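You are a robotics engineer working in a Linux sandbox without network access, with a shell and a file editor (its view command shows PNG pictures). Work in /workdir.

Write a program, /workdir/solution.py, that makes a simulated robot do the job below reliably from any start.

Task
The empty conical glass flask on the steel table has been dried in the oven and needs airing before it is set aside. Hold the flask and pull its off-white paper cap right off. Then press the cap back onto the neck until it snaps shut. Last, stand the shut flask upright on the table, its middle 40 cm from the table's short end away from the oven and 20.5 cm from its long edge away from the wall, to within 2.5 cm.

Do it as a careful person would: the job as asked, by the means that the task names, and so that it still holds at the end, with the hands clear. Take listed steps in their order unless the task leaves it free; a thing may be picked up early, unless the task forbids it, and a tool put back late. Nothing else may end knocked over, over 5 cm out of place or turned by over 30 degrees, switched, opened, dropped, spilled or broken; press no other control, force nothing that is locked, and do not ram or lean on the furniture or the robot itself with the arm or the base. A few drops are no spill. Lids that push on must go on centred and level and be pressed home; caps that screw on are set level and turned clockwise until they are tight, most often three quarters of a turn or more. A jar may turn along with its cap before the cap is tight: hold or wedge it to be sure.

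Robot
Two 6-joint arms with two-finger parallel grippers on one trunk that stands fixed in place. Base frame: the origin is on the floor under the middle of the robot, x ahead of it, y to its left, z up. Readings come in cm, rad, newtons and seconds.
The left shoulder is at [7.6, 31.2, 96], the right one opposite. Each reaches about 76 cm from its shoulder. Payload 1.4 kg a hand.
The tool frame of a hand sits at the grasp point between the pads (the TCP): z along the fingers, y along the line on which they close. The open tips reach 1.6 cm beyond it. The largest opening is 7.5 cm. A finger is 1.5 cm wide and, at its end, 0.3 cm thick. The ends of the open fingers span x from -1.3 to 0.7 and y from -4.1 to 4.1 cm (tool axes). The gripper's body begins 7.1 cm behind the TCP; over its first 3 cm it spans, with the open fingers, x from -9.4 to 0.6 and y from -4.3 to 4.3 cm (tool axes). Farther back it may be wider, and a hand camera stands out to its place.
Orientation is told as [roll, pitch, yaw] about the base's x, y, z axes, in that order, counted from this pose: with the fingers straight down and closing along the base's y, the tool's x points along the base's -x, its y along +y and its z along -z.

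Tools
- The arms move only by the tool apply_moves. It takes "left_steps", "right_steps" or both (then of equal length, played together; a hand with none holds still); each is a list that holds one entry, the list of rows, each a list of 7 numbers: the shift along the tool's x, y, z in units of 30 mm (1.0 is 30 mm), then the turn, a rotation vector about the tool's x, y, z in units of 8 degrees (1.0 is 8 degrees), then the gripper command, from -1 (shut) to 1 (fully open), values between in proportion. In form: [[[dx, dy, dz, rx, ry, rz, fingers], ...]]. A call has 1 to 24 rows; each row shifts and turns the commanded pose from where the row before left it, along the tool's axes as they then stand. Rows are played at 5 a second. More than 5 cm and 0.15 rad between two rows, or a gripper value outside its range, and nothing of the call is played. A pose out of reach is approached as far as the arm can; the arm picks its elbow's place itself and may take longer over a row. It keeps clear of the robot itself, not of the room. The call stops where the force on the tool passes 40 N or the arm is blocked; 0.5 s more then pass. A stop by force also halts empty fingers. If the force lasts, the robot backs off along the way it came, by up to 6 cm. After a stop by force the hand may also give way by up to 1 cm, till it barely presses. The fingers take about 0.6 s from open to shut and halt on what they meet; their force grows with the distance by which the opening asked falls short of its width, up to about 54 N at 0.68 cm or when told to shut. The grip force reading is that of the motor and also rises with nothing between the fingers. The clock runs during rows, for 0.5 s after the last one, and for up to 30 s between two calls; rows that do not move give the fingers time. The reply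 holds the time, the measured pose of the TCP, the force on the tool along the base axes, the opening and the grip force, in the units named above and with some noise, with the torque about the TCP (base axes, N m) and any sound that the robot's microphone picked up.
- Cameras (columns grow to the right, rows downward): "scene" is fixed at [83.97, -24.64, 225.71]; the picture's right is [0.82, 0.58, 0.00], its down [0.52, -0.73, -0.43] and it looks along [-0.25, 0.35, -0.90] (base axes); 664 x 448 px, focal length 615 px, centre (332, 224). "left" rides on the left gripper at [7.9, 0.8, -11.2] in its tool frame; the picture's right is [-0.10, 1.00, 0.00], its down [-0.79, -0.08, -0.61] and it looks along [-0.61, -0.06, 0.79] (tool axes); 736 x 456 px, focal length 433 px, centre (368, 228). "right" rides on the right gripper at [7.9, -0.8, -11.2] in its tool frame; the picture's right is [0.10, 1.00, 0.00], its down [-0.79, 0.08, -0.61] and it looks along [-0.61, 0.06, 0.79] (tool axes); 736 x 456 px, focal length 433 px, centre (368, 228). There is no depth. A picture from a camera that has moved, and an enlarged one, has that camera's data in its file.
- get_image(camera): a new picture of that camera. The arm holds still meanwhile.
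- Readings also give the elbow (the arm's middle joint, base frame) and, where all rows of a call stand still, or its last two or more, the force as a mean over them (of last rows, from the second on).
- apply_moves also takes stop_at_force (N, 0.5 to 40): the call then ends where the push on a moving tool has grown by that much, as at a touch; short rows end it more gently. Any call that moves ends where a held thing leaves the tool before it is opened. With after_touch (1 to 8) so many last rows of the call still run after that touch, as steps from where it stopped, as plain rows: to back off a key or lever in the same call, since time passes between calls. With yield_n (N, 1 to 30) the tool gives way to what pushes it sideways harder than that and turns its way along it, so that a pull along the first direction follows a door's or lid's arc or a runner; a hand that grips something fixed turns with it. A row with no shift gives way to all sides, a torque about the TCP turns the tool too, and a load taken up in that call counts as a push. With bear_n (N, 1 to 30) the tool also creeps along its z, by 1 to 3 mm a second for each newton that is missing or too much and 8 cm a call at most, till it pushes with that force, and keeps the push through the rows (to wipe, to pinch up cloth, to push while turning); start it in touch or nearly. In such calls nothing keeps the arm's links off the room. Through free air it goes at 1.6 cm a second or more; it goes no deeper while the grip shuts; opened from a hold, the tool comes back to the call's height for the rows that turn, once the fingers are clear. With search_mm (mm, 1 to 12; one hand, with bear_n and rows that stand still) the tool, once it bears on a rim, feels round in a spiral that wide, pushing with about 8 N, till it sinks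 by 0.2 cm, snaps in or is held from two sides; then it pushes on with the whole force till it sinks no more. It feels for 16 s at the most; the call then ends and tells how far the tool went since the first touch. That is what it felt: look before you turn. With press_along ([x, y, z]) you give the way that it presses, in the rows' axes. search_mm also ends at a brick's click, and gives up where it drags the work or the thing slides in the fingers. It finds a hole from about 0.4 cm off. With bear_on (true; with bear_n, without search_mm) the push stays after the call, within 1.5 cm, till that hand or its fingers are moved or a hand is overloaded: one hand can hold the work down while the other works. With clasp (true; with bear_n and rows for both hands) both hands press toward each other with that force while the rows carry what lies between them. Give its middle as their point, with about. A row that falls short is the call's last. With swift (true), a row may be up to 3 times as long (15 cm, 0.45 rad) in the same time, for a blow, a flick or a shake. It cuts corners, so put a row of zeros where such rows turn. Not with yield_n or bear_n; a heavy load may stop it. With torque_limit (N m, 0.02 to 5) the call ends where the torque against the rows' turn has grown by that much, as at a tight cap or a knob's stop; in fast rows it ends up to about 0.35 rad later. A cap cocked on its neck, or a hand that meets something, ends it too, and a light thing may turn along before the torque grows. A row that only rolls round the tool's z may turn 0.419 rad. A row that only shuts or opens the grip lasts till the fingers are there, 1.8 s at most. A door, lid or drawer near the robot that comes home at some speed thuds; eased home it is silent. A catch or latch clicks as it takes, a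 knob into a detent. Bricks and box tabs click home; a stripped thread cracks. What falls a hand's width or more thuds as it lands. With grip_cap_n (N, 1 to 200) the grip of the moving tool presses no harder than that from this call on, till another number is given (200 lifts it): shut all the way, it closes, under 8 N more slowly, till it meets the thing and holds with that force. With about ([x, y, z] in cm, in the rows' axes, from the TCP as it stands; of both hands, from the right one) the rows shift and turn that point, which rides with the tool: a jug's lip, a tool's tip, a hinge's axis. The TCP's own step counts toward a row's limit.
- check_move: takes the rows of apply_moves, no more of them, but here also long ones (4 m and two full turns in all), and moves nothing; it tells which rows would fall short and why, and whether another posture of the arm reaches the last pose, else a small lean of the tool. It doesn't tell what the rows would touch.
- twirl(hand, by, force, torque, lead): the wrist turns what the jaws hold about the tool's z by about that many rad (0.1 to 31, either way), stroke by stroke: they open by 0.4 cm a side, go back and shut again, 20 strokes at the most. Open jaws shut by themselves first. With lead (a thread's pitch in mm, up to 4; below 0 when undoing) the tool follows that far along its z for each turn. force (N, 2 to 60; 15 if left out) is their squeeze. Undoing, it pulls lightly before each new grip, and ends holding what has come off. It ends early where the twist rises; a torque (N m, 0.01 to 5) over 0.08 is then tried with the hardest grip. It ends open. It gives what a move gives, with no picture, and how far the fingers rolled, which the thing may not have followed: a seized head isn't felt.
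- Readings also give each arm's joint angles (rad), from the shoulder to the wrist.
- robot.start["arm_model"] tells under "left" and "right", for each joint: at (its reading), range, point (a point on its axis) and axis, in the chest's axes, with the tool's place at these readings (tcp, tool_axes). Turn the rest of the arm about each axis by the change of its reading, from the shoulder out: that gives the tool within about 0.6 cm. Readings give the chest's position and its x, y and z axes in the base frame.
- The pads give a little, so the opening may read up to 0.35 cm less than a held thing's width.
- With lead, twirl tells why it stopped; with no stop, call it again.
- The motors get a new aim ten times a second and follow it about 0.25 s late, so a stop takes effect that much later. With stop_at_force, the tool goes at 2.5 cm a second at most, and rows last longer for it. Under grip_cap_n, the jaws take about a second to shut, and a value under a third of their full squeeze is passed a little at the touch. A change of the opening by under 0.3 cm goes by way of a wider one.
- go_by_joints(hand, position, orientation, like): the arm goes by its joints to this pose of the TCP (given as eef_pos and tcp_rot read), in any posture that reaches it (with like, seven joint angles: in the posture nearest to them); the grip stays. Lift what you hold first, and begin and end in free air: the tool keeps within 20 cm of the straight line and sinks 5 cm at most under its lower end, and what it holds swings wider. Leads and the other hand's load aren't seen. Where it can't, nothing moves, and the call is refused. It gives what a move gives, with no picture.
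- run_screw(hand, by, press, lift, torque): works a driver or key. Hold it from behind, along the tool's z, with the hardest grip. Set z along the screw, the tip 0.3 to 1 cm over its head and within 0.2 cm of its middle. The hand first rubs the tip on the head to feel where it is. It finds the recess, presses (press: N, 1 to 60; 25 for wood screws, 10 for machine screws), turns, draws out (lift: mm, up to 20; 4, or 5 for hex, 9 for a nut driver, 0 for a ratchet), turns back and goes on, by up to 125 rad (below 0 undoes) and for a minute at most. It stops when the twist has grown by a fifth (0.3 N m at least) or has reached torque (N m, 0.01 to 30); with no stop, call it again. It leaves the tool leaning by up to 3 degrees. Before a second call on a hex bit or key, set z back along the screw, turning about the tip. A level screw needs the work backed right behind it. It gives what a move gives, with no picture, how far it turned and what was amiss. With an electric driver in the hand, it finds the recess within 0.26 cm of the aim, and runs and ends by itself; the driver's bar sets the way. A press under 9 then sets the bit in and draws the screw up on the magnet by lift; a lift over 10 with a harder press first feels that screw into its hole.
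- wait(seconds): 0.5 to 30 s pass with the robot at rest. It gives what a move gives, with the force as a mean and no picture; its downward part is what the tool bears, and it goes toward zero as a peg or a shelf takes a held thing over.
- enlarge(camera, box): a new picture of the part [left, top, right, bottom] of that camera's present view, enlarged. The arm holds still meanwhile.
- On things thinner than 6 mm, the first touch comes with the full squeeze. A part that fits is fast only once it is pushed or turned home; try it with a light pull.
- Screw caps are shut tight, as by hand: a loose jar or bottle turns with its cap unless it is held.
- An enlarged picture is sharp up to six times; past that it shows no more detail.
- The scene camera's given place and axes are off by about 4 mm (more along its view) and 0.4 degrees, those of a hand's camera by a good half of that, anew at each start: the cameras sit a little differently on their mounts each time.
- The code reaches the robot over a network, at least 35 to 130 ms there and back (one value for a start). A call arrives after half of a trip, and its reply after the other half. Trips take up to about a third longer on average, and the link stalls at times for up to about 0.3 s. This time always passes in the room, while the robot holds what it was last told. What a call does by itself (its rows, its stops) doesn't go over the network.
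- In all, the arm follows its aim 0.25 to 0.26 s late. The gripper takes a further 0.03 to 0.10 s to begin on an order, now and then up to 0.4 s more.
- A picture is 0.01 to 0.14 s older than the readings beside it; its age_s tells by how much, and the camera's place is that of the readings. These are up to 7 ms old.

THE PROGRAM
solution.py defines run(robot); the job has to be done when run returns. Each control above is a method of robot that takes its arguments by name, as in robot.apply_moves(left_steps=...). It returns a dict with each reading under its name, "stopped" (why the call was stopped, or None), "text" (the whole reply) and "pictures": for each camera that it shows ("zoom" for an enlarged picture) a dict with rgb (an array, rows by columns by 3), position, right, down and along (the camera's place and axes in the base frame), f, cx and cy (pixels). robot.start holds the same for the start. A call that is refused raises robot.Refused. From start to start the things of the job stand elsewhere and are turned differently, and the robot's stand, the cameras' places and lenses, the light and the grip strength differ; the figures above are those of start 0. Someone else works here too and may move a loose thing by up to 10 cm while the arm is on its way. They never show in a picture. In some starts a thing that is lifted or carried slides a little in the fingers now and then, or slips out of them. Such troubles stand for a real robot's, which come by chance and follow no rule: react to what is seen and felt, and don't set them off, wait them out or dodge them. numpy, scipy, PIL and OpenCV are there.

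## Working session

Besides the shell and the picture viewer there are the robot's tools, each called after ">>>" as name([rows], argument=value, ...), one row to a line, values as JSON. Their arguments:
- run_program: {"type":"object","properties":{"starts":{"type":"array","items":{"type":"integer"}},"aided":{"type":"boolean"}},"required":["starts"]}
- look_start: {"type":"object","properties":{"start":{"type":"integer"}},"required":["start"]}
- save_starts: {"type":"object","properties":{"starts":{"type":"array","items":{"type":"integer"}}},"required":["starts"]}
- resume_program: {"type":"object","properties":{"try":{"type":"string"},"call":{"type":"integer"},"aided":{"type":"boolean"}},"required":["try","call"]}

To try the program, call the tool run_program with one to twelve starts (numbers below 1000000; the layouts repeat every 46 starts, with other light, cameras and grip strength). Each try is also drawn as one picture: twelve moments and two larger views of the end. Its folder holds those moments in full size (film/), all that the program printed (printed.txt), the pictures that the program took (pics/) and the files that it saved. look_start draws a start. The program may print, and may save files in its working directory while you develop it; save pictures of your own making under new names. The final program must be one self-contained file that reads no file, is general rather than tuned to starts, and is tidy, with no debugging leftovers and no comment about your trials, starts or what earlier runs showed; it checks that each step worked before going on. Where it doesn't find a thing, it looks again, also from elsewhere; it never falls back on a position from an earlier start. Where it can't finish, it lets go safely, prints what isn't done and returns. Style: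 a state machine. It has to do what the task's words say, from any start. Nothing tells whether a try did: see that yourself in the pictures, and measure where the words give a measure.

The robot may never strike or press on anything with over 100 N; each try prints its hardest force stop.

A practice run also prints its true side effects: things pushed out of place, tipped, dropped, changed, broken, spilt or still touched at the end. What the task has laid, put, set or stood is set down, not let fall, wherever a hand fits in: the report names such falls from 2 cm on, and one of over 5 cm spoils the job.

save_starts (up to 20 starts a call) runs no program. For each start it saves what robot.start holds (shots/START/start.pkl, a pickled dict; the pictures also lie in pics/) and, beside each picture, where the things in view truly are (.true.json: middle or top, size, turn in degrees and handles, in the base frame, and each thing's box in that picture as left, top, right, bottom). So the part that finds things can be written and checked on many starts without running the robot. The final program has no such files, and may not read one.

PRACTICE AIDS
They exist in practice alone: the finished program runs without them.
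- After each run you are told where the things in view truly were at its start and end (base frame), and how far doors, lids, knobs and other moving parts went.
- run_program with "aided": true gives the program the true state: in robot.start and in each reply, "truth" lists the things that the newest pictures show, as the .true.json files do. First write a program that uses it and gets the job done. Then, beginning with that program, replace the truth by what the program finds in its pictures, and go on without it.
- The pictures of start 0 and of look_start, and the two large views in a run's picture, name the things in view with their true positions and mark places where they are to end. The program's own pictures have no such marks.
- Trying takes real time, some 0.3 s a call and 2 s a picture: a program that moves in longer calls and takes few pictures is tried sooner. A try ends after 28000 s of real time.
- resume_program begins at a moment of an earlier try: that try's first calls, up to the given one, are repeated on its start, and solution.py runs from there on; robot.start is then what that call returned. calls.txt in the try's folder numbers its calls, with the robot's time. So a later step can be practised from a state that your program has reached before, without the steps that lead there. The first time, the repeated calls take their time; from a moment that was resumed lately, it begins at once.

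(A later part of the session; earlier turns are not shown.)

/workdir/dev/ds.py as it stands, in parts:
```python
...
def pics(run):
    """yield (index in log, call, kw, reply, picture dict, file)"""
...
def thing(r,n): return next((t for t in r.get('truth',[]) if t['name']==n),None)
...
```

View /workdir/dev/m1.png

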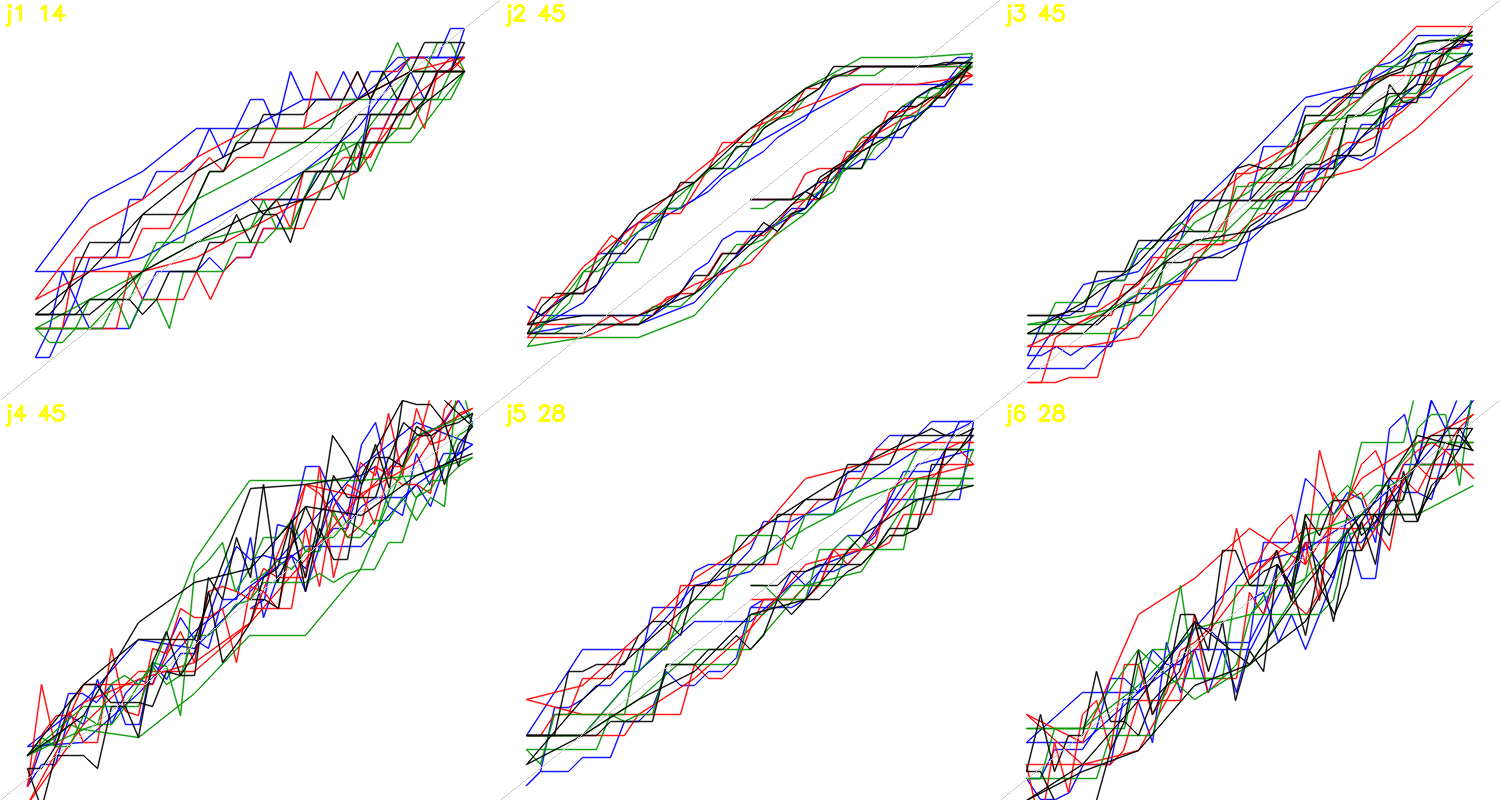

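```bash
cd /workdir; ls; ls dev runs; cat dev/p1_core.py
```

```text
dev
pics
runs
shots
solution.py
start0
dev:
ds.py
e1.py
e2.py
e3.py
e4.py
e5.py
e6.py
e7.py
e8.py
eb.py
kin.py
lay.py
lib0.py
logw.py
m1.png
m2.png
mont.py
p1_core.py
p2_hand.py
pr.sh
t1.py
t2.py
t3.py
t4.py
v.py

runs:
002_start1
005_start2
006_start2
007_start40
008_start40
009_start10
009_start41
010_start37
011_start37
012_start37
"""Air the conical flask: pull its cap off, snap it back on and stand the flask at its place.

Lengths are in cm and angles in rad, in the base frame unless a name says otherwise.
"""
import cv2
import numpy as np
from scipy import ndimage, optimize
from scipy.spatial.transform import Rotation

SIDES = ("left", "right")
UP = np.array([0.0, 0.0, 1.0])
FINGERS_DOWN = np.diag([-1.0, 1.0, -1.0])


# ---------------------------------------------------------------- geometry

def unit(v):
    v = np.asarray(v, float)
    return v / np.maximum(np.linalg.norm(v, axis=-1, keepdims=True), 1e-12)


def norm(v):
    return float(np.linalg.norm(v))


def turn(vector):
    return cv2.Rodrigues(np.array(vector, float))[0]


def rotvec(matrix):
    return Rotation.from_matrix(matrix).as_rotvec()


def swing(a, b):
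    """The least rotation vector that takes direction a to direction b."""
    cross = np.cross(a, b)
    return unit(cross) * np.arctan2(norm(cross), a @ b)


def level(heading):
    return np.array([np.cos(heading), np.sin(heading), 0.0])


def tool_axes(heading, dip):
    """A tool that points along a heading, dips below level and closes its fingers level."""
    z = level(heading) * np.cos(dip) - UP * np.sin(dip)
    y = level(heading + np.pi / 2)
    return np.column_stack([np.cross(y, z), y, z])


def between(a, b, share):
    """The pose part of the way from pose a to pose b."""
    return a[0] + (b[0] - a[0]) * share, turn(rotvec(b[1] @ a[1].T) * share) @ a[1]


# ---------------------------------------------------------------- arms

class Arm:
    """Kinematics of one arm, its commanded pose, and the lead that its joints' friction needs."""

    JOINTS = [0, 1, 3, 4, 5, 6]
    STIFFNESS = np.array([80.0, 80.0, 80.0, 10.0, 10.0, 10.0])  # N m per rad
    DRAG = np.array([0.003, 0.011, 0.004, 0.003, 0.005, 0.002])  # rad of lead that move a joint

    def __init__(self, start, side):
        model = start["arm_model"][side]
        origin, chest = np.array(start["chest position"]), np.array(start["chest axes"])
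        self.side = side
        self.zero = np.array(model["at"])[self.JOINTS]
        self.low, self.high = np.array(model["range"])[self.JOINTS].T
        self.points = np.array(model["point"])[self.JOINTS] @ chest + origin
        self.axes = unit(np.array(model["axis"])[self.JOINTS] @ chest)
        self.tcp = np.array(model["tcp"]) @ chest + origin
        self.tool = Rotation.from_matrix((np.array(model["tool_axes"]) @ chest).T).as_matrix()
        self.sag = np.zeros(6)
        self.fingers = 1.0
        self.read(start)
        self.command, self.wanted = self.pose, self.q

    def read(self, reply):
        rot = Rotation.from_euler("xyz", reply[self.side + "_tcp_rot"]).as_matrix() @ FINGERS_DOWN
        self.pose = (np.array(reply[self.side + "_eef_pos"], float), rot)
        self.q = np.array(reply[self.side + "_joint angles"])[self.JOINTS]
        self.opening = reply[self.side + "_opening"]
        self.force = np.array(reply[self.side + "_force"], float)

    def forward(self, q):
        """The tool's pose, the Jacobian and the joints' places."""
        rot, shift = np.eye(3), np.zeros(3)
        places, axes = np.empty((6, 3)), np.empty((6, 3))
        for j, (point, axis, angle) in enumerate(zip(self.points, self.axes, q - self.zero)):
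            places[j], axes[j] = rot @ point + shift, rot @ axis
            step = turn(axis * angle)
            shift, rot = shift + rot @ (point - step @ point), rot @ step
        tcp = rot @ self.tcp + shift
        return (tcp, rot @ self.tool), np.vstack([np.cross(axes, tcp - places).T, axes.T]), places

    def solve(self, pose, q):
        """Joint angles near q for a pose, and by how much they miss it."""
        for _ in range(40):
            (tcp, rot), jacobian, _ = self.forward(q)
            error = np.r_[pose[0] - tcp, 20 * rotvec(pose[1] @ rot.T)]
            if error @ error < 1e-5:
                break
            jacobian[3:] *= 20
            damping = (0.05 + 0.02 * error @ error) * np.eye(6)
            q = np.clip(q + np.linalg.solve(jacobian.T @ jacobian + damping, jacobian.T @ error), self.low, self.high)
        return q, norm(error)

    def rows(self, path, push=None):
        """Rows that lead the joints through the poses of a path; push (N, one for each pose) adds a force."""
        rows, q = [], self.q
        mark, driven = q.copy(), np.zeros(6)
        for k, pose in enumerate(path):
            q = self.solve(pose, q)[0]
            driven = np.clip(driven + (q - mark) / 0.002, -1, 1)
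            mark = q
            lead = self.sag + driven * self.DRAG
            if push is not None:
                lead = lead + self.forward(q)[1][:3].T @ push[k] / 100 / self.STIFFNESS
            goal = self.forward(np.clip(q + lead, self.low + 0.01, self.high - 0.01))[0]
            shift = self.command[1].T @ (goal[0] - self.command[0])
            spin = rotvec(self.command[1].T @ goal[1])
            share = 1 / max(1.0, norm(shift) / 4.8, norm(spin) / 0.145)
            self.command = between(self.command, goal, share)
            rows.append([*(shift * share / 3).tolist(), *(np.degrees(spin * share) / 8).tolist(), self.fingers])
        self.wanted = q
        return rows

    def learn_lead(self):
        """After a move through free air: make up for what the joints stayed short of."""
        self.sag = np.clip(self.sag + 0.55 * (self.wanted - self.q), -0.05, 0.05)
```

```bash
cd /workdir; cat dev/p2_hand.py; cat dev/t4.py; cat dev/ds.py dev/mont.py dev/v.py dev/pr.sh dev/logw.py
```

```text
# ---------------------------------------------------------------- pictures

class View:
    """A picture and its camera. Given a tool's pose, the camera is told in that tool's axes."""

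    def __init__(self, picture, tool=None):
        self.rgb = np.asarray(picture["rgb"], np.float32)
        self.grey = self.rgb.mean(axis=2)
        self.place = np.array(picture["position"], float)
        self.axes = np.array([picture["right"], picture["down"], picture["along"]], float)
        self.f, self.centre = picture["f"], np.array([picture["cx"], picture["cy"]]) - 0.5
        if tool is not None:
            self.place, self.axes = (self.place - tool[0]) @ tool[1], self.axes @ tool[1]

    def project(self, points):
        seen = (points - self.place) @ self.axes.T
        return self.centre + self.f * seen[..., :2] / np.maximum(seen[..., 2:], 0.1)

    def rays(self, pixels):
        flat = (np.asarray(pixels, float) - self.centre) / self.f
        return unit(flat @ self.axes[:2] + self.axes[2])

    def at_height(self, pixels, z):
        rays = self.rays(pixels)
        return self.place + rays * (z - self.place[2]) / rays[..., 2:]

    def shows(self, pixels, margin=0):
        size = np.array(self.grey.shape[::-1])
        return np.all((pixels >= margin) & (pixels <= size - 1 - margin), axis=-1)


def blur(image, sigma):
    return cv2.GaussianBlur(image, (0, 0), sigma)


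def sample(image, pixels):
    return ndimage.map_coordinates(image, [pixels[..., 1], pixels[..., 0]], order=1, mode="nearest")


# ---------------------------------------------------------------- the flask in a hand's camera

FOOT_RADIUS, FOOT_ROUND, CONE_SLANT = 4.25, 1.3, 0.30
NECK_RADIUS, LIP_HEIGHT = 1.7, 14.2
BAND_RADIUS, BAND_HEIGHT = 2.0, 12.3
CAP_RADIUS, CAP_MOUTH, CAP_TOP = 2.3, 10.2, 15.2


def flask_profile():
    """Rows of radius, height and the normal's outward and upward parts, from the foot to the lip."""
    angle = np.linspace(-1.55, CONE_SLANT, 60)
    foot = np.c_[FOOT_RADIUS + FOOT_ROUND * (np.cos(angle) - 1), FOOT_ROUND * (1 + np.sin(angle)), angle]
    radius = np.linspace(foot[-1, 0], NECK_RADIUS, 60)
    cone = np.c_[radius, foot[-1, 1] + (foot[-1, 0] - radius) / np.tan(CONE_SLANT), np.full(60, CONE_SLANT)]
    neck = np.c_[np.full(30, NECK_RADIUS), np.linspace(cone[-1, 1], LIP_HEIGHT - 0.5, 30), np.zeros(30)]
    rows = np.vstack([foot, cone[1:], neck[1:]])
    return np.c_[rows[:, :2], np.cos(rows[:, 2]), np.sin(rows[:, 2])]


def outline(eye, foot, axis, heights):
    """Points of the glass's outline as seen from the eye, and the glass's normals there."""
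    rise = (eye - foot) @ axis
    near = eye - foot - axis * rise
    distance, near = norm(near), unit(near)
    r, z, out, up = flask_profile().T
    cosine = (out * r + up * (z - rise)) / (out * distance)
    keep = (np.abs(cosine) < 1) & (z >= heights[0]) & (z <= heights[1])
    r, z, out, up, cosine = (a[keep, None] for a in (r, z, out, up, cosine))
    points, normals = [], []
    for way in (-1, 1):
        radial = cosine * near + way * np.sqrt(1 - cosine ** 2) * np.cross(axis, near)
        points.append((foot + r * radial + z * axis)[::way])
        normals.append((out * radial + up * axis)[::way])
    return np.vstack(points), np.vstack(normals)


def yellow_patches(view):
    """The pixels of each patch with the rubber band's colour, the largest first."""
    rgb = blur(view.rgb, 0.8)
    rgb = rgb / np.median((rgb + 1) / (rgb.mean(axis=2, keepdims=True) + 1), axis=(0, 1))
    red, green, blue = np.moveaxis(rgb, 2, 0)
    yellow = ((red + green) / 2 - blue) / ((red + green) / 2 + 12) * (red > green) * (green > 0.55 * red)
    weak = yellow > 0.27
    count, labels = cv2.connectedComponents(cv2.dilate(weak.astype(np.uint8), np.ones((7, 7), np.uint8)))
    strong = np.bincount(labels[yellow > 0.38], minlength=count)
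    return [np.argwhere(weak & (labels == k))[:, ::-1] for k in np.argsort(-strong)[:4] if k and strong[k] >= 25]


def band_middle(view, pixels, axis):
    """The middle of a ring of the band's size that lies round the axis and covers these pixels."""
    rays = view.rays(pixels)
    across = unit(np.cross(axis, rays.mean(axis=0)))
    ahead = np.cross(across, axis)
    bearing = np.arctan2(rays @ across, rays @ ahead)
    first, last = np.percentile(bearing, [0.3, 99.7])
    middle, distance = (first + last) / 2, BAND_RADIUS / np.sin((last - first) / 2)
    aside = distance * np.sin(bearing - middle)
    run = distance * np.cos(bearing - middle) - np.sqrt(np.maximum(BAND_RADIUS ** 2 - aside ** 2, 0))
    rise = run * (rays @ axis) / np.hypot(rays @ across, rays @ ahead)
    if rise.std() > 0.45:
        return None
    return view.place + distance * (np.cos(middle) * ahead + np.sin(middle) * across) + rise.mean() * axis


def find_band(view, expected, axis, within):
    """The middle of the cap's band, if it is seen this near to where it is expected."""
    for pixels in yellow_patches(view):
        middle = band_middle(view, pixels, axis) if view.shows(pixels, 1).all() else None
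        if middle is not None and norm(middle - expected) < within:
            return middle
    return None


def edge_evidence(view, pixels, outward, reach):
    """For each outline pixel and each step outward from it: how much an outermost edge shows there."""
    steps = np.arange(-reach, reach + 0.25, 0.5)
    spots = pixels[:, None] + outward[:, None] * steps[:, None]
    slope = np.gradient(sample(blur(view.grey, 0.7), spots), 0.5, axis=1)
    slope = np.abs(ndimage.uniform_filter1d(np.clip(slope, -6, 6), 3, axis=0))
    edge = slope ** 2 / (slope ** 2 + 1.5 ** 2)
    beyond = np.roll(ndimage.uniform_filter1d(edge, 7, axis=1), -9, axis=1)
    return ndimage.gaussian_filter1d((edge - 0.7 * beyond) * view.shows(spots, 3), 1.2, axis=1)


def fit_outline(view, anchor, height, axis, doubt, heights):
    """Fit the glass's outline. The anchor is a guess of the axis's point at that height; doubt holds
    how far off it may be across the view, along it and along the axis, and the axis itself.

    Gives the flask's foot, its axis, and the evidence on the weaker flank (0 to 1).
    """
    across = unit(np.cross(axis, anchor - view.place))
    ahead = np.cross(across, axis)
    shifts = np.array([across, ahead, axis, 0 * axis, 0 * axis]) * np.r_[doubt[:3], 0, 0][:, None]
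    spins = np.array([0 * axis, 0 * axis, 0 * axis, across, ahead]) * doubt[3]
    chance = np.random.default_rng(0)
    state, evidence = np.zeros(5), 0.0

    def placed():
        leaned = turn(state @ spins) @ axis
        return anchor + state @ shifts - height * leaned, leaned

    for spread, reach in ((1.0, 90), (0.4, 50), (0.12, 20)):
        foot, leaned = placed()
        points, normals = outline(view.place, foot, leaned, heights)
        pixels = view.project(points)
        if view.shows(pixels).sum() < 8:
            return foot, leaned, 0.0
        outward = unit(normals @ view.axes[:2].T)
        motions = shifts[:, None] + np.cross(spins[:, None], points - foot - height * leaned)
        effect = ((view.project(points + 0.01 * motions) - pixels) * outward).sum(axis=2) * 100
        table = edge_evidence(view, pixels, outward, reach)
        tries = np.vstack([np.zeros(5), chance.normal(0, spread, (6000, 5))])
        for round_ in range(7):
            columns = np.clip(np.rint(2 * (tries @ effect + reach)).astype(int), 0, table.shape[1] - 1)
            found = table[np.arange(len(table)), columns]
            order = np.argsort(0.6 * ((state + tries) ** 2).sum(axis=1) - found.sum(axis=1))[:40]
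            best, found = tries[order], found[order[0]]
            jumps = chance.normal(0, spread * 0.3 * 0.65 ** round_, (40, 40, 5)) * chance.random((40, 40, 1))
            tries = np.vstack([best, (best + jumps).reshape(-1, 5)])
        state = state + best[0]
        flanks = [view.shows(pixels, 3) & (way * normals @ across > 0) for way in (-1, 1)]
        evidence = min(found[flank].sum() / max(flank.sum(), 6) for flank in flanks)
    return *placed(), float(evidence)

from ds import *
import time
S=source(1,2)
ims=[]
for run in('007','008','010'):
    L,P=pics(run); A={h:S.Arm(L[0][2],h) for h in S.SIDES}
    for o in P[:6]:
        if o['cam']=='scene': continue
        a=A[o['cam']]; a.read(o['reply']); v=S.View(load(o))
        foot=np.array(thing(o['reply'],'conical flask')['centre'])-[0,0,7.1]
        t=time.time(); b=S.find_band(v,foot+S.UP*S.BAND_HEIGHT,S.UP,6)
        if b is None: print(o['file'],'noband'); continue
        f,ax,ev=S.fit_outline(v,b,S.BAND_HEIGHT,S.UP,(.1,1.2,.4,.06),(0,8.5))
        print(run,o['file'][-13:],'band',b-foot,'fit',f+ax*S.BAND_HEIGHT-b,np.degrees(ax[:2]),round(ev,2),round(time.time()-t,2))
        im=draw(v,S.outline(v.place,f,ax,(0,15))[0]); ims.append(im[::-1,::-1][40:,170:570])
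mont(ims[:10],5,'dev/m1.png')
import pickle,sys,glob,os,json; sys.path.insert(0,'/workdir/dev')
import numpy as np, cv2
from mont import mont
np.set_printoptions(precision=2,suppress=True,linewidth=200)
def source(*parts):
    import types
    m=types.ModuleType('sol'); exec(compile(''.join(open(f).read() for p in parts for f in glob.glob('/workdir/dev/p%s_*.py'%p)),'sol','exec'),m.__dict__); return m
def pics(run):
    """yield (index in log, call, kw, reply, picture dict, file)"""
    d=sorted(glob.glob('/workdir/runs/%s*'%run))[0]; L=pickle.load(open(d+'/log.pkl','rb'))
    fs=[f for f in sorted(glob.glob(d+'/pics/*.png'),key=lambda f:int(os.path.basename(f).split('_')[0])) if not os.path.basename(f).startswith('000')]; k=0; out=[]
    for i,(n,kw,r) in enumerate(L[1:],1):
        for c,p in r['pictures'].items():
            if k<len(fs): out.append(dict(i=i,call=n,cam=kw.get('camera'),reply=r,pic=p,file=fs[k]))
            k+=1
    return L,out
def load(o): return dict(o['pic'],rgb=cv2.imread(o['file'])[:,:,::-1])
def thing(r,n): return next((t for t in r.get('truth',[]) if t['name']==n),None)
def draw(v,pts,col=(0,0,255),im=None,r=0):
    if im is None: im=np.ascontiguousarray(v.rgb[:,:,::-1].astype(np.uint8))
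    for p in v.project(pts):
        if v.shows(p): cv2.circle(im,tuple(np.rint(p).astype(int).tolist()),r,col,-1)
    return im
import sys, cv2, numpy as np
def mont(ims, cols, out, labels=None):
    h=max(i.shape[0] for i in ims); w=max(i.shape[1] for i in ims)
    rows=(len(ims)+cols-1)//cols
    M=np.zeros((rows*h,cols*w,3),np.uint8)
    for k,i in enumerate(ims):
        i=i.copy()
        if i.ndim==2: i=np.dstack([i]*3)
        if labels: cv2.putText(i,str(labels[k]),(5,20),0,0.7,(0,255,255),2)
        M[k//cols*h:k//cols*h+i.shape[0],k%cols*w:k%cols*w+i.shape[1]]=i
    cv2.imwrite(out,M)
if __name__=='__main__':
    out=sys.argv[1]; cols=int(sys.argv[2]); fs=sys.argv[3:]
    mont([cv2.imread(f) for f in fs],cols,out,[f.replace('runs/','').replace('pics/','')[-40:] for f in fs])
import cv2,sys,glob
sys.path.insert(0,'dev')
from mont import mont
P=sorted(glob.glob('runs/%s*'%sys.argv[1]))[-1]+'/pics/'
sc=float(sys.argv[2]); cols=int(sys.argv[3])
fs=[f for k in sys.argv[4:] for f in sorted(glob.glob(P+'%03d_*.png'%int(k)))]
import json
ims=[]
for f in fs:
    i=cv2.imread(f)
    if json.load(open(f[:-3]+'json'))['position'][2]<180: i=i[::-1,::-1].copy()
    ims.append(cv2.resize(i,None,fx=sc,fy=sc,interpolation=cv2.INTER_AREA))
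mont(ims,cols,'dev/m1.png',[f.split('/')[-1][:-4] for f in fs])
d=$(ls -d runs/$1* | tail -1); grep -v '^$' $d/printed.txt | sed "s/[][(),']//g; s/  */ /g" | cut -c1-${2:-200}

import pickle as _pk
class _Logged:
    def __init__(s,r): s._r=r; s.start=r.start; s.Refused=r.Refused; s.log=[('start',{},s._strip(r.start))]; s.pics=[]
    def _strip(s,rep):
        d={k:v for k,v in rep.items() if k!='pictures'}
        d['pictures']={c:{k:v for k,v in p.items() if k!='rgb'} for c,p in rep.get('pictures',{}).items()}
        return d
    def __getattr__(s,n):
        f=getattr(s._r,n)
        def g(**kw):
            rep=f(**kw); s.log.append((n,kw,s._strip(rep))); return rep
        return g
_run=run
def run(robot):
    L=_Logged(robot)
    try: _run(L)
    finally: _pk.dump(L.log,open('log.pkl','wb'))
```

```bash
cd /workdir; cat dev/eb.py; cat dev/e8.py
```

```text
np.set_printoptions(precision=2,suppress=True,linewidth=200)
class B:
    def __init__(s,robot):
        s.r=robot; s.last=robot.start; s.a={h:Arm(robot.start,h) for h in SIDES}
    def play(s,rows,**kw):
        n=len(next(iter(rows.values())))
        for i in range(0,n,24):
            s.last=s.r.apply_moves(**{h+'_steps':[v[i:i+24]] for h,v in rows.items()},**kw)
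            for k in s.last:
                if 'reach' in k or k=='heard': print('   ',k,s.last[k])
            if s.last['stopped']: print('STOP',s.last['stopped'])
        for a in s.a.values(): a.read(s.last)
    def go(s,T,step=3,it=1,learn=True,push=None,tag='',tol=0.06):
        for k in range(it):
            n=max(max(int(np.ceil(norm(p-s.a[h].pose[0])/step)),int(np.ceil(norm(rotvec(R@s.a[h].pose[1].T))/0.11)),1) for h,(p,R) in T.items())
            s.play({h:s.a[h].rows([between(s.a[h].pose,T[h],(i+1)/n) for i in range(n)],None if push is None else [np.array(push)]*n) for h in T})
            es=[]
            for h in T:
                a=s.a[h]
                if learn: a.learn_lead()
                e=a.pose[0]-T[h][0]; es.append(norm(e*[1,1,.3]))
                if tag: print(tag,k,h[0],'e',e,'r',np.degrees(rotvec(a.pose[1]@T[h][1].T)).round(1),'Fz',a.force[2])
            if max(es)<tol: break
    def grip(s,h,g,**kw):
        s.a[h].fingers=g; s.play({h:[[0,0,0,0,0,0,g]]},**kw); print('grip',h,s.a[h].opening)
    def tr(s,cam='left'):
        r=s.r.get_image(camera=cam); T={t['name']:t for t in r['truth']}
        return T['conical flask'],T.get('paper cover')
def run(robot):
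    b=B(robot); L,Rr=b.a['left'],b.a['right']
    f=np.array([t for t in robot.start['truth'] if t['name']=='conical flask'][0]['centre'])
    b.go({h:(np.array([*a.pose[0][:2],max(99,a.pose[0][2]-1)]),a.pose[1]) for h,a in b.a.items()})
    T={};G={};V={}
    for h,sg,z,pit in(('left',1,103.8,15),('right',-1,98,20)):
        R=tool_axes(-sg*np.radians(86),np.radians(pit)); d=unit(R[:,2]*[1,1,0])
        G[h]=(np.array([f[0],f[1],z])-d*(0.5 if h=='right' else 0.),R); T[h]=(G[h][0]-d*8+[0,0,1],R)
        V[h]=(np.array([f[0],f[1],100])-level(-sg*1.0)*13,tool_axes(-sg*1.0,np.radians(35)))
    b.go(V); b.tr('left'); b.tr('right')
    b.go({h:(np.array([f[0],f[1],98.5])-level(-sg*1.5)*8,tool_axes(-sg*1.5,np.radians(28))) for h,sg in(('left',1),('right',-1))},it=2); b.tr('left'); F,_=b.tr('right')
    if norm(np.array(F['centre'])-f)>.5: print('moved',F); return
    b.go(T,it=2); b.tr('left'); b.tr('right')
    b.go({'right':G['right']},it=3,step=1.5); b.tr('right'); b.grip('right',-1,grip_cap_n=30); F,_=b.tr('right'); print(F['centre'],F['tilt'])
    h0=Rr.pose; b.play({'right':Rr.rows([h0]*6,[np.array([0,0,-k*1.3]) for k in range(1,7)])}); F,_=b.tr('right'); print(F['centre'],F['tilt'],Rr.pose[0]-h0[0],np.degrees(rotvec(Rr.pose[1]@h0[1].T)),Rr.force,Rr.opening)
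    b.go({'left':(G['left'][0]+np.array(F['centre'])-f,G['left'][1])},it=3,step=1.5); b.tr('left'); b.grip('left',-1,grip_cap_n=40)
    b.go({'left':L.pose},learn=False)
    def rel(tag):
        F,C=b.tr('left'); d=np.array(C['centre'])-F['centre']-[0,0,5.6]; print(tag,'true',d,C['tilt'],F['tilt'],'read',L.pose[0]-p0[0],'fl',F['centre'],L.force[2]); return d
    p0=L.pose; rel('seat'); print(L.q,Rr.q)
    fw=unit(p0[1][:,2]*[1,1,0]); side=np.cross(UP,fw); mouth=p0[0]-[0,0,3.0]
    def at(o,along,lift,tilt):
        S=turn(-side*np.radians(tilt)); return mouth+[*o,lift]+fw*along+S@(p0[0]-mouth),S@p0[1]
    TH=20
    for lat,alo in ([0,0],[.15,0],[-.15,0],[.3,0],[-.3,0],[0,.4],[0,-.4],[.5,0],[-.5,0]):
        for i in range(1,12):
            if L.pose[0][2]>p0[0][2]+1: break
            b.go({'left':at([0,0],0,.4,0)},push=[0,0,i*1.],learn=False)
            if 'heard' in b.last: break
        b.go({'left':at([0,0],0,6,0)},step=.6)
        o=np.zeros(2)
        for k in range(3):
            b.go({'left':at(o,-.8,5.3,TH)},step=.5); F,C=b.tr('left'); d=np.array(C['centre'])-F['centre']+fw*2.5*np.sin(np.radians(TH))
            er=(d-side*lat-fw*(alo-.8))[:2]
            if norm(er)<.1: break
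            o=o-er*.8
        print('hover',lat,alo,'err',er,'o',o)
        path=[at(o,-.8,z,TH) for z in np.linspace(5,3.6,6)]+[at(o,a,3.4-.3*a,TH) for a in np.linspace(-.7,.9,12)]
        b.play({'left':L.rows(path,[np.array([0,0,-2*min(1,max(0,(k-3)/3))]) for k in range(len(path))])}); rel('  slid')
        path=[at(o*(1-.5*s),.9-.4*s,3.1-s*.6,TH*(1-s)) for s in np.linspace(0,1,14)]
        b.play({'left':L.rows(path[:7],[np.array([0,0,-2.])]*7)}); d=rel('  half')
        b.play({'left':L.rows(path[7:],[np.array([0,0,-1.5])]*7)}); d=rel('  level')
        if d[2]>3.7: print('FAIL'); continue
        b.go({'left':p0},step=.4,learn=False)
        for i in range(1,12):
            if 'heard' in b.last: break
            b.go({'left':(p0[0]-[0,0,.3],p0[1])},push=[0,0,-i*1.],learn=False)
        b.go({'left':L.pose},learn=False); rel('  end %d'%i); p0=L.pose; mouth=p0[0]-[0,0,3.0]
    b.go({'left':L.pose},learn=False); b.grip('left',1); b.go({'left':T['left']})
    print('\n'*3000)
```

```bash
cd /workdir; sed -i "s/a=A\[o\['cam'\]\]; a.read(o\['reply'\]); //" dev/t4.py; python3 dev/t4.py; python3 - <<'E'
import sys; sys.path.insert(0,'dev')
from ds import *
L,P=pics('012')
print(P[0]['reply'].keys()); print(P[0]['pic']); print(P[0]['reply']['text'][:600]); print(L[1][2].keys()); print(L[1][2]['text'][:900])
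E
```

```text
007 /003_left.png band [-0.57  2.05 12.16] fit [0. 0. 0.] [0. 0.] 0.0 0.06
007 004_right.png band [-1.04 -1.55 13.14] fit [-0.59 -1.42  0.39] [-0.72 -1.73] 0.55 0.25
007 /009_left.png band [ 0.1   1.73 11.48] fit [0. 0. 0.] [0. 0.] 0.0 0.04
007 010_right.png band [-0.55 -2.57 11.97] fit [ 0.04 -1.45  0.17] [ 0.6  -5.51] 0.55 0.19
/workdir/runs/007_start40/pics/016_right.png noband
007 /017_left.png band [ 0.06  1.93 11.51] fit [0. 0. 0.] [0. 0.] 0.0 0.04
008 /003_left.png band [-1.49  1.14 11.87] fit [-0.8   1.18  0.46] [-5.25 -0.05] 0.37 0.19
008 004_right.png band [-1.25 -1.6  13.05] fit [0.14 0.22 1.1 ] [-3.53 -7.91] 0.73 0.17
008 /008_left.png band [-0.42  2.07 11.02] fit [0.04 1.03 0.18] [-4.41  1.87] 0.49 0.17
008 009_right.png band [-0.32 -2.6  12.15] fit [-0.05 -1.37  0.23] [-0.46 -5.34] 0.3 0.18
008 /015_left.png band [ 0.08  1.84 11.55] fit [0. 0. 0.] [0. 0.] 0.0 0.04
008 016_right.png band [-0.39 -2.14 12.34] fit [-0.02 -1.7   0.24] [ 0.32 -7.05] 0.62 0.18
010 /003_left.png band [-1.24  1.15 10.33] fit [-0.03 -0.09  0.89] [-2.82  5.47] 0.63 0.17
010 004_right.png band [-0.89 -0.82 12.17] fit [-0.05  0.21  1.02] [-5.87 -3.99] 0.6 0.16
010 /008_left.png band [-0.15  2.16 10.87] fit [-0.04  1.1   0.31] [0.81 3.07] 0.45 0.17
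010 009_right.png band [-0.26 -1.95 11.27] fit [-0.02 -1.21  0.34] [-3.1  -4.61] 0.5 0.16
010 /014_left.png band [ 0.04  1.99 10.98] fit [0. 0. 0.] [0. 0.] 0.0 0.03
010 015_right.png band [-0.2  -1.87 11.1 ] fit [-0.12 -1.24  0.2 ] [-3.67 -1.33] 0.67 0.17
dict_keys(['stopped', 'text', 'taken', 'truth', 'pictures'])
{'position': array([39.81, 24.51, 99.76]), 'right': array([0.87, 0.49, 0.08]), 'down': array([-0.09, -0.  ,  1.  ]), 'along': array([ 0.49, -0.87,  0.04]), 'f': 433.1, 'cx': 368.0, 'cy': 228.0, 'age_s': 0.124}
taken
dict_keys(['stopped', 'text', 't', 'left_eef_pos', 'left_tcp_rot', 'left_force', 'left_wrist_torque', 'left_opening', 'left_finger_force', 'left_joint angles', 'left_elbow', 'right_eef_pos', 'right_tcp_rot', 'right_force', 'right_wrist_torque', 'right_opening', 'right_finger_force', 'right_joint angles', 'right_elbow', "left joints allow a turn about the tool's z of", "right joints allow a turn about the tool's z of", 'chest position', 'chest axes', 'truth', 'pictures'])
t: 1.4
left_eef_pos: [49.52, 29.84, 102.62]
left_tcp_rot: [0.007, -0.49, -0.012]
left_force: [5.5, 0.1, 2.2]
left_wrist_torque: [0.01, 0.07, 0.02]
left_opening: 7.47
left_finger_force: 0.1
left_joint angles: [0.005, 0.365, 0.0, 1.239, 1.047, 1.574, -0.005]
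left_elbow: [17.7, 29.96, 120.84]
right_eef_pos: [39.73, -29.99, 98.83]
right_tcp_rot: [-0.006, -0.003, 0.009]
right_force: [-8.8, 0.9, -4.2]
right_wrist_torque: [-0.03, -0.07, -0.04]
right_opening: 7.48
right_finger_force: 0.1
right_joint angles: [0.003, 0.429, 0.0, 1.269, 1.442, 1.576, -0.005]
right_elbow: [19.22, -30.17, 119.9]
left joints allow a turn about the tool's z of: [2.094, -2.094]
right joints allow a turn about the tool's z of: [2.094, -2.094]
chest position: [0.0, 0.01, 96.01]
chest axes: [[1.0, 0.0, 0.0], [0.0, 1.0, 0.0], [0.0, 0.0, 1.0]]
```

View /workdir/dev/m1.png

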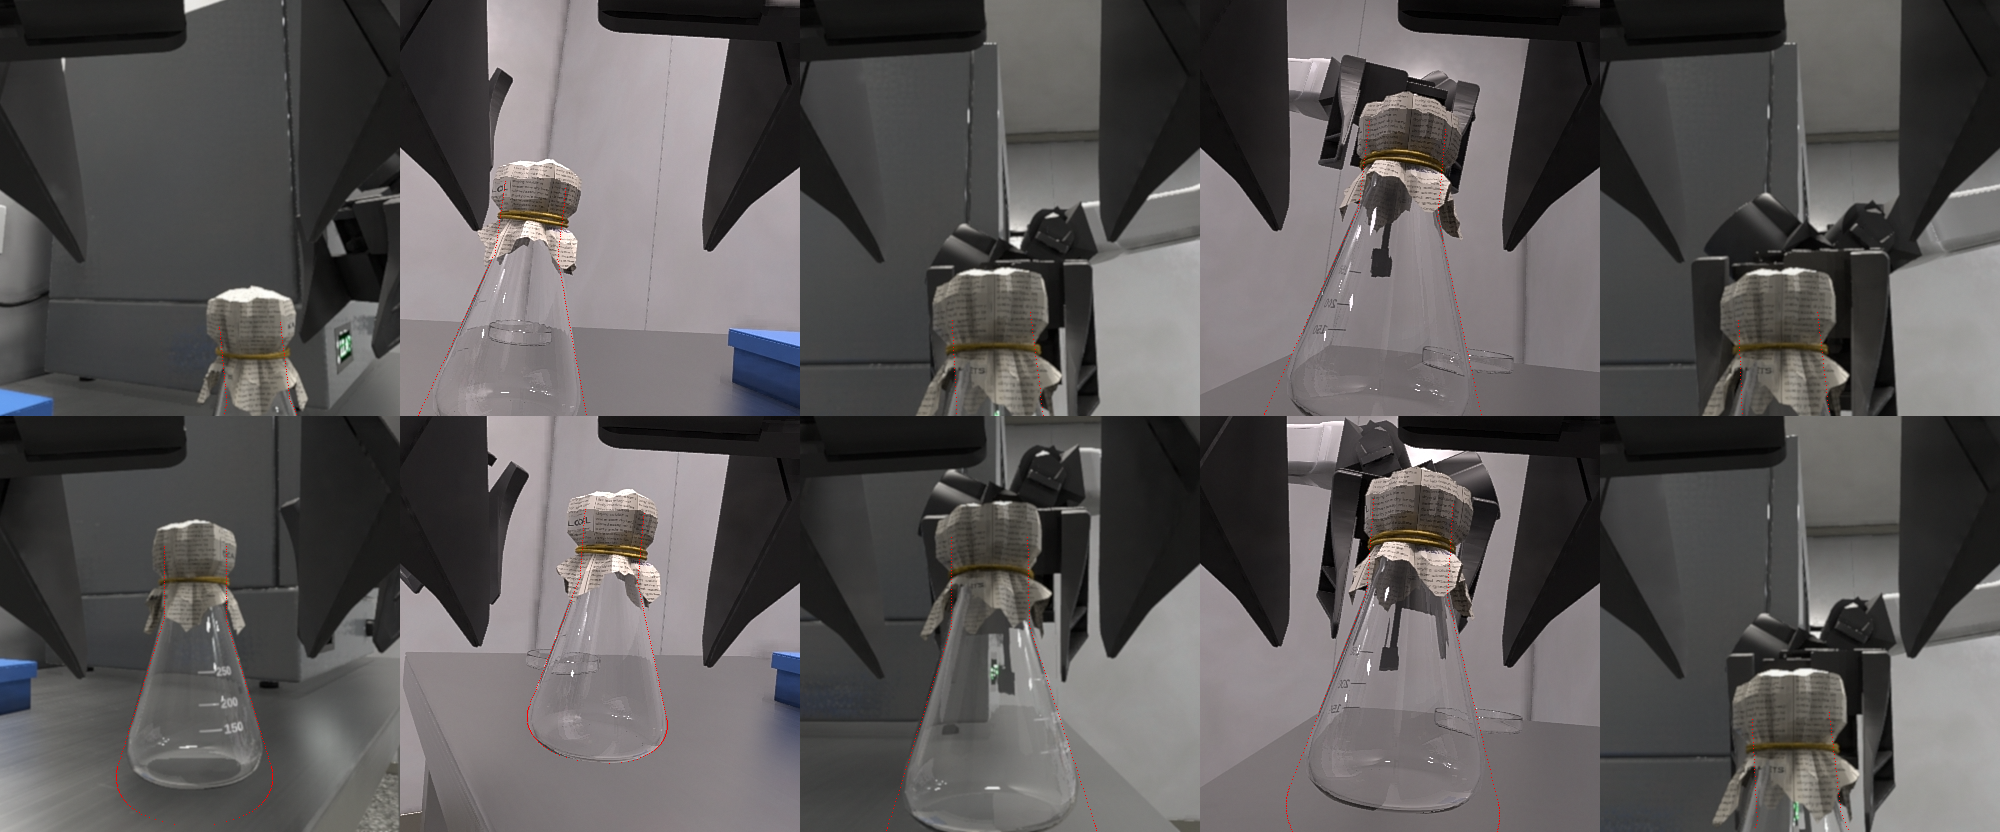

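```bash
cd /workdir; ls runs/012*/pics | grep png | wc -l; sh dev/pr.sh 012 | head -30; python3 dev/v.py 012 0.6 3 7 9 12 13 14 15 16 17 18
```

```text
77
grip right 5.6
53.9 1.6 97.1 0
53.9 1.6 97.1 0 0.08 -0.16 -0.32 -0.44 0.3 -0.34 -1.6 0.1 7.4 5.6
 heard pop
grip left 4.53
 heard snap
seat true 0. 0. 0. 0 0 read 0. 0. 0. fl 53.7 1.6 97.1 1.3
 0.28 0.63 1.2 0.39 0.45 -0.61 0.35 0.71 1.24 0.35 0.54 -0.66
 heard pop
hover 0 0 err 0.15 -0.05 o 0.76 0.52
 slid true -0.1 0.9 3.4 21 0 read 0.67 1.23 2.96 fl 53.8 1.6 97.1 1.1
 half true 0. 0.5 3.3 11 0 read 0.43 0.59 3.08 fl 53.8 1.5 97.1 1.3
 level true 0. 0. 1.4 3 0 read 0.18 -0.09 1.38 fl 53.8 1.5 97.1 -0.2
 heard snap
 end 2 true 0. 0. 0. 0 0 read 0.16 -0.01 -0.07 fl 53.8 1.5 97.1 -1.6
 heard pop
hover 0.15 0 err -0. -0.16 o 0.88 0.55
 slid true 0. 0.9 3.4 21 0 read 0.62 1.18 2.98 fl 53.8 1.5 97.1 1.9
 half true 0. 0.4 3.4 12 0 read 0.34 0.54 3.15 fl 53.9 1.5 97.1 0.6
 level true 0. 0. 1.4 3 0 read 0.14 -0.05 1.38 fl 53.9 1.5 97.1 -4.5
 heard snap
 end 2 true 0. 0. 0. 0 0 read -0.02 -0.12 -0.01 fl 53.9 1.5 97.1 -0.5
 heard pop
hover -0.15 0 err -0.1 -0.03 o 0.72 0.56
 slid true -0.1 0.9 3.4 21 0 read 0.63 1.25 2.93 fl 53.9 1.5 97.1 2.7
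 half true 0. 0.5 3.4 12 0 read 0.36 0.63 3.14 fl 53.9 1.4 97.1 -0.6
 level true 0. 0. 1.2 2 0 read 0.09 -0.12 1.21 fl 53.9 1.4 97.1 0.2
 heard snap
 end 1 true 0. 0. 0. 0 0 read 0.1 0.02 0.01 fl 53.9 1.4 97.1 2.2
 heard pop
```

View /workdir/dev/m1.png

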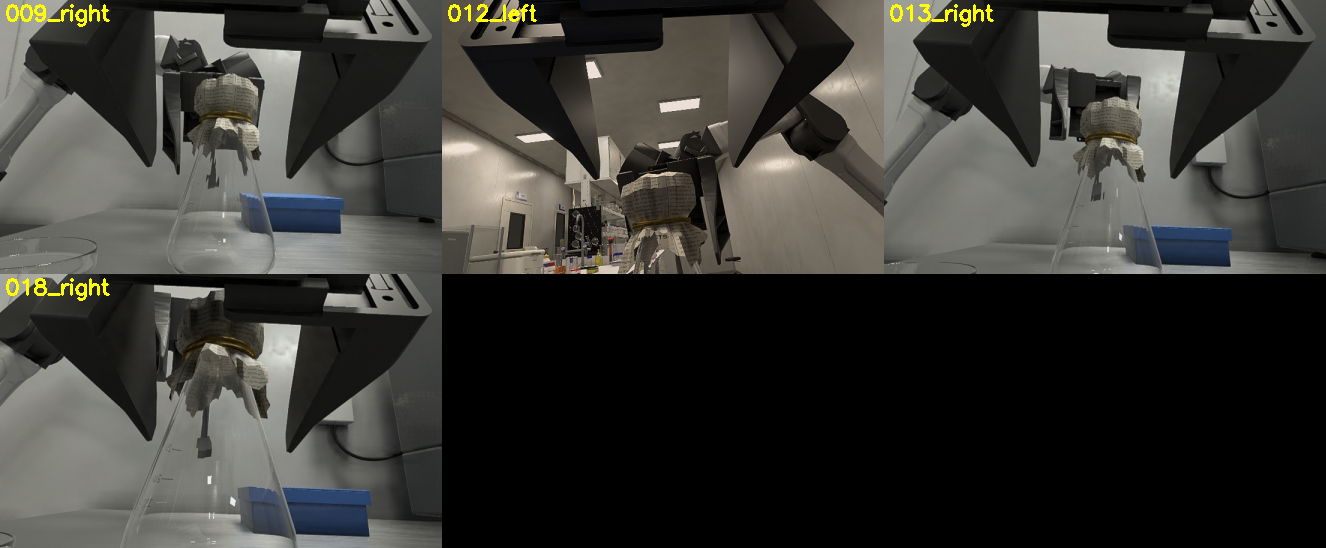

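```bash
cd /workdir; python3 - <<'E'
import sys; sys.path.insert(0,'dev')
from ds import *
L,P=pics('012')
for o in P[:26]:
    F,C=thing(o['reply'],'conical flask'),thing(o['reply'],'paper cover')
    print(o['file'][-13:],np.array(C['centre'])-F['centre'],C['tilt'])
print(F,C)
E
```

```text
/003_left.png [0.  0.  5.6] 0
004_right.png [0.  0.  5.6] 0
/008_left.png [0.  0.  5.6] 0
009_right.png [0.  0.  5.6] 0
/012_left.png [0.  0.  5.6] 0
013_right.png [0.  0.  5.6] 0
018_right.png [0.  0.  5.6] 0
020_right.png [0.  0.  5.6] 0
022_right.png [0.  0.  5.6] 0
/026_left.png [0.  0.  5.6] 0
/029_left.png [0.  0.  5.6] 0
/034_left.png [-1.1  1.1 11.6] 21
/036_left.png [-0.3  1.6 10.9] 21
/038_left.png [ 0.   1.6 10.9] 20
/041_left.png [-0.1  0.9  9. ] 21
/043_left.png [0.  0.5 8.9] 11
/045_left.png [0. 0. 7.] 3
/050_left.png [0.  0.  5.6] 0
/056_left.png [-0.9  1.2 11.2] 21
/058_left.png [-0.2  1.6 11. ] 21
/060_left.png [ 0.   1.5 11. ] 21
/063_left.png [0.  0.9 9. ] 21
/065_left.png [0.  0.4 9. ] 12
/067_left.png [0. 0. 7.] 3
/072_left.png [0.  0.  5.6] 0
/078_left.png [-0.8  1.2 11.5] 21
{'name': 'conical flask', 'centre': [53.8, 1.5, 97.1], 'size': [8.5, 8.5, 14.2], 'yaw': 106.0, 'tilt': 0, 'foot_top_z': [90.0, 104.2]} {'name': 'paper cover', 'centre': [53.0, 2.7, 108.6], 'size': [4.7, 4.7, 5.0], 'yaw': 106.0, 'tilt': 21, 'foot_top_z': [105.3, 112.0]}
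```

```bash
cd /workdir; python3 dev/v.py 012 0.9 3 22 26 29 34 38 41
```

```text
(no output)
```

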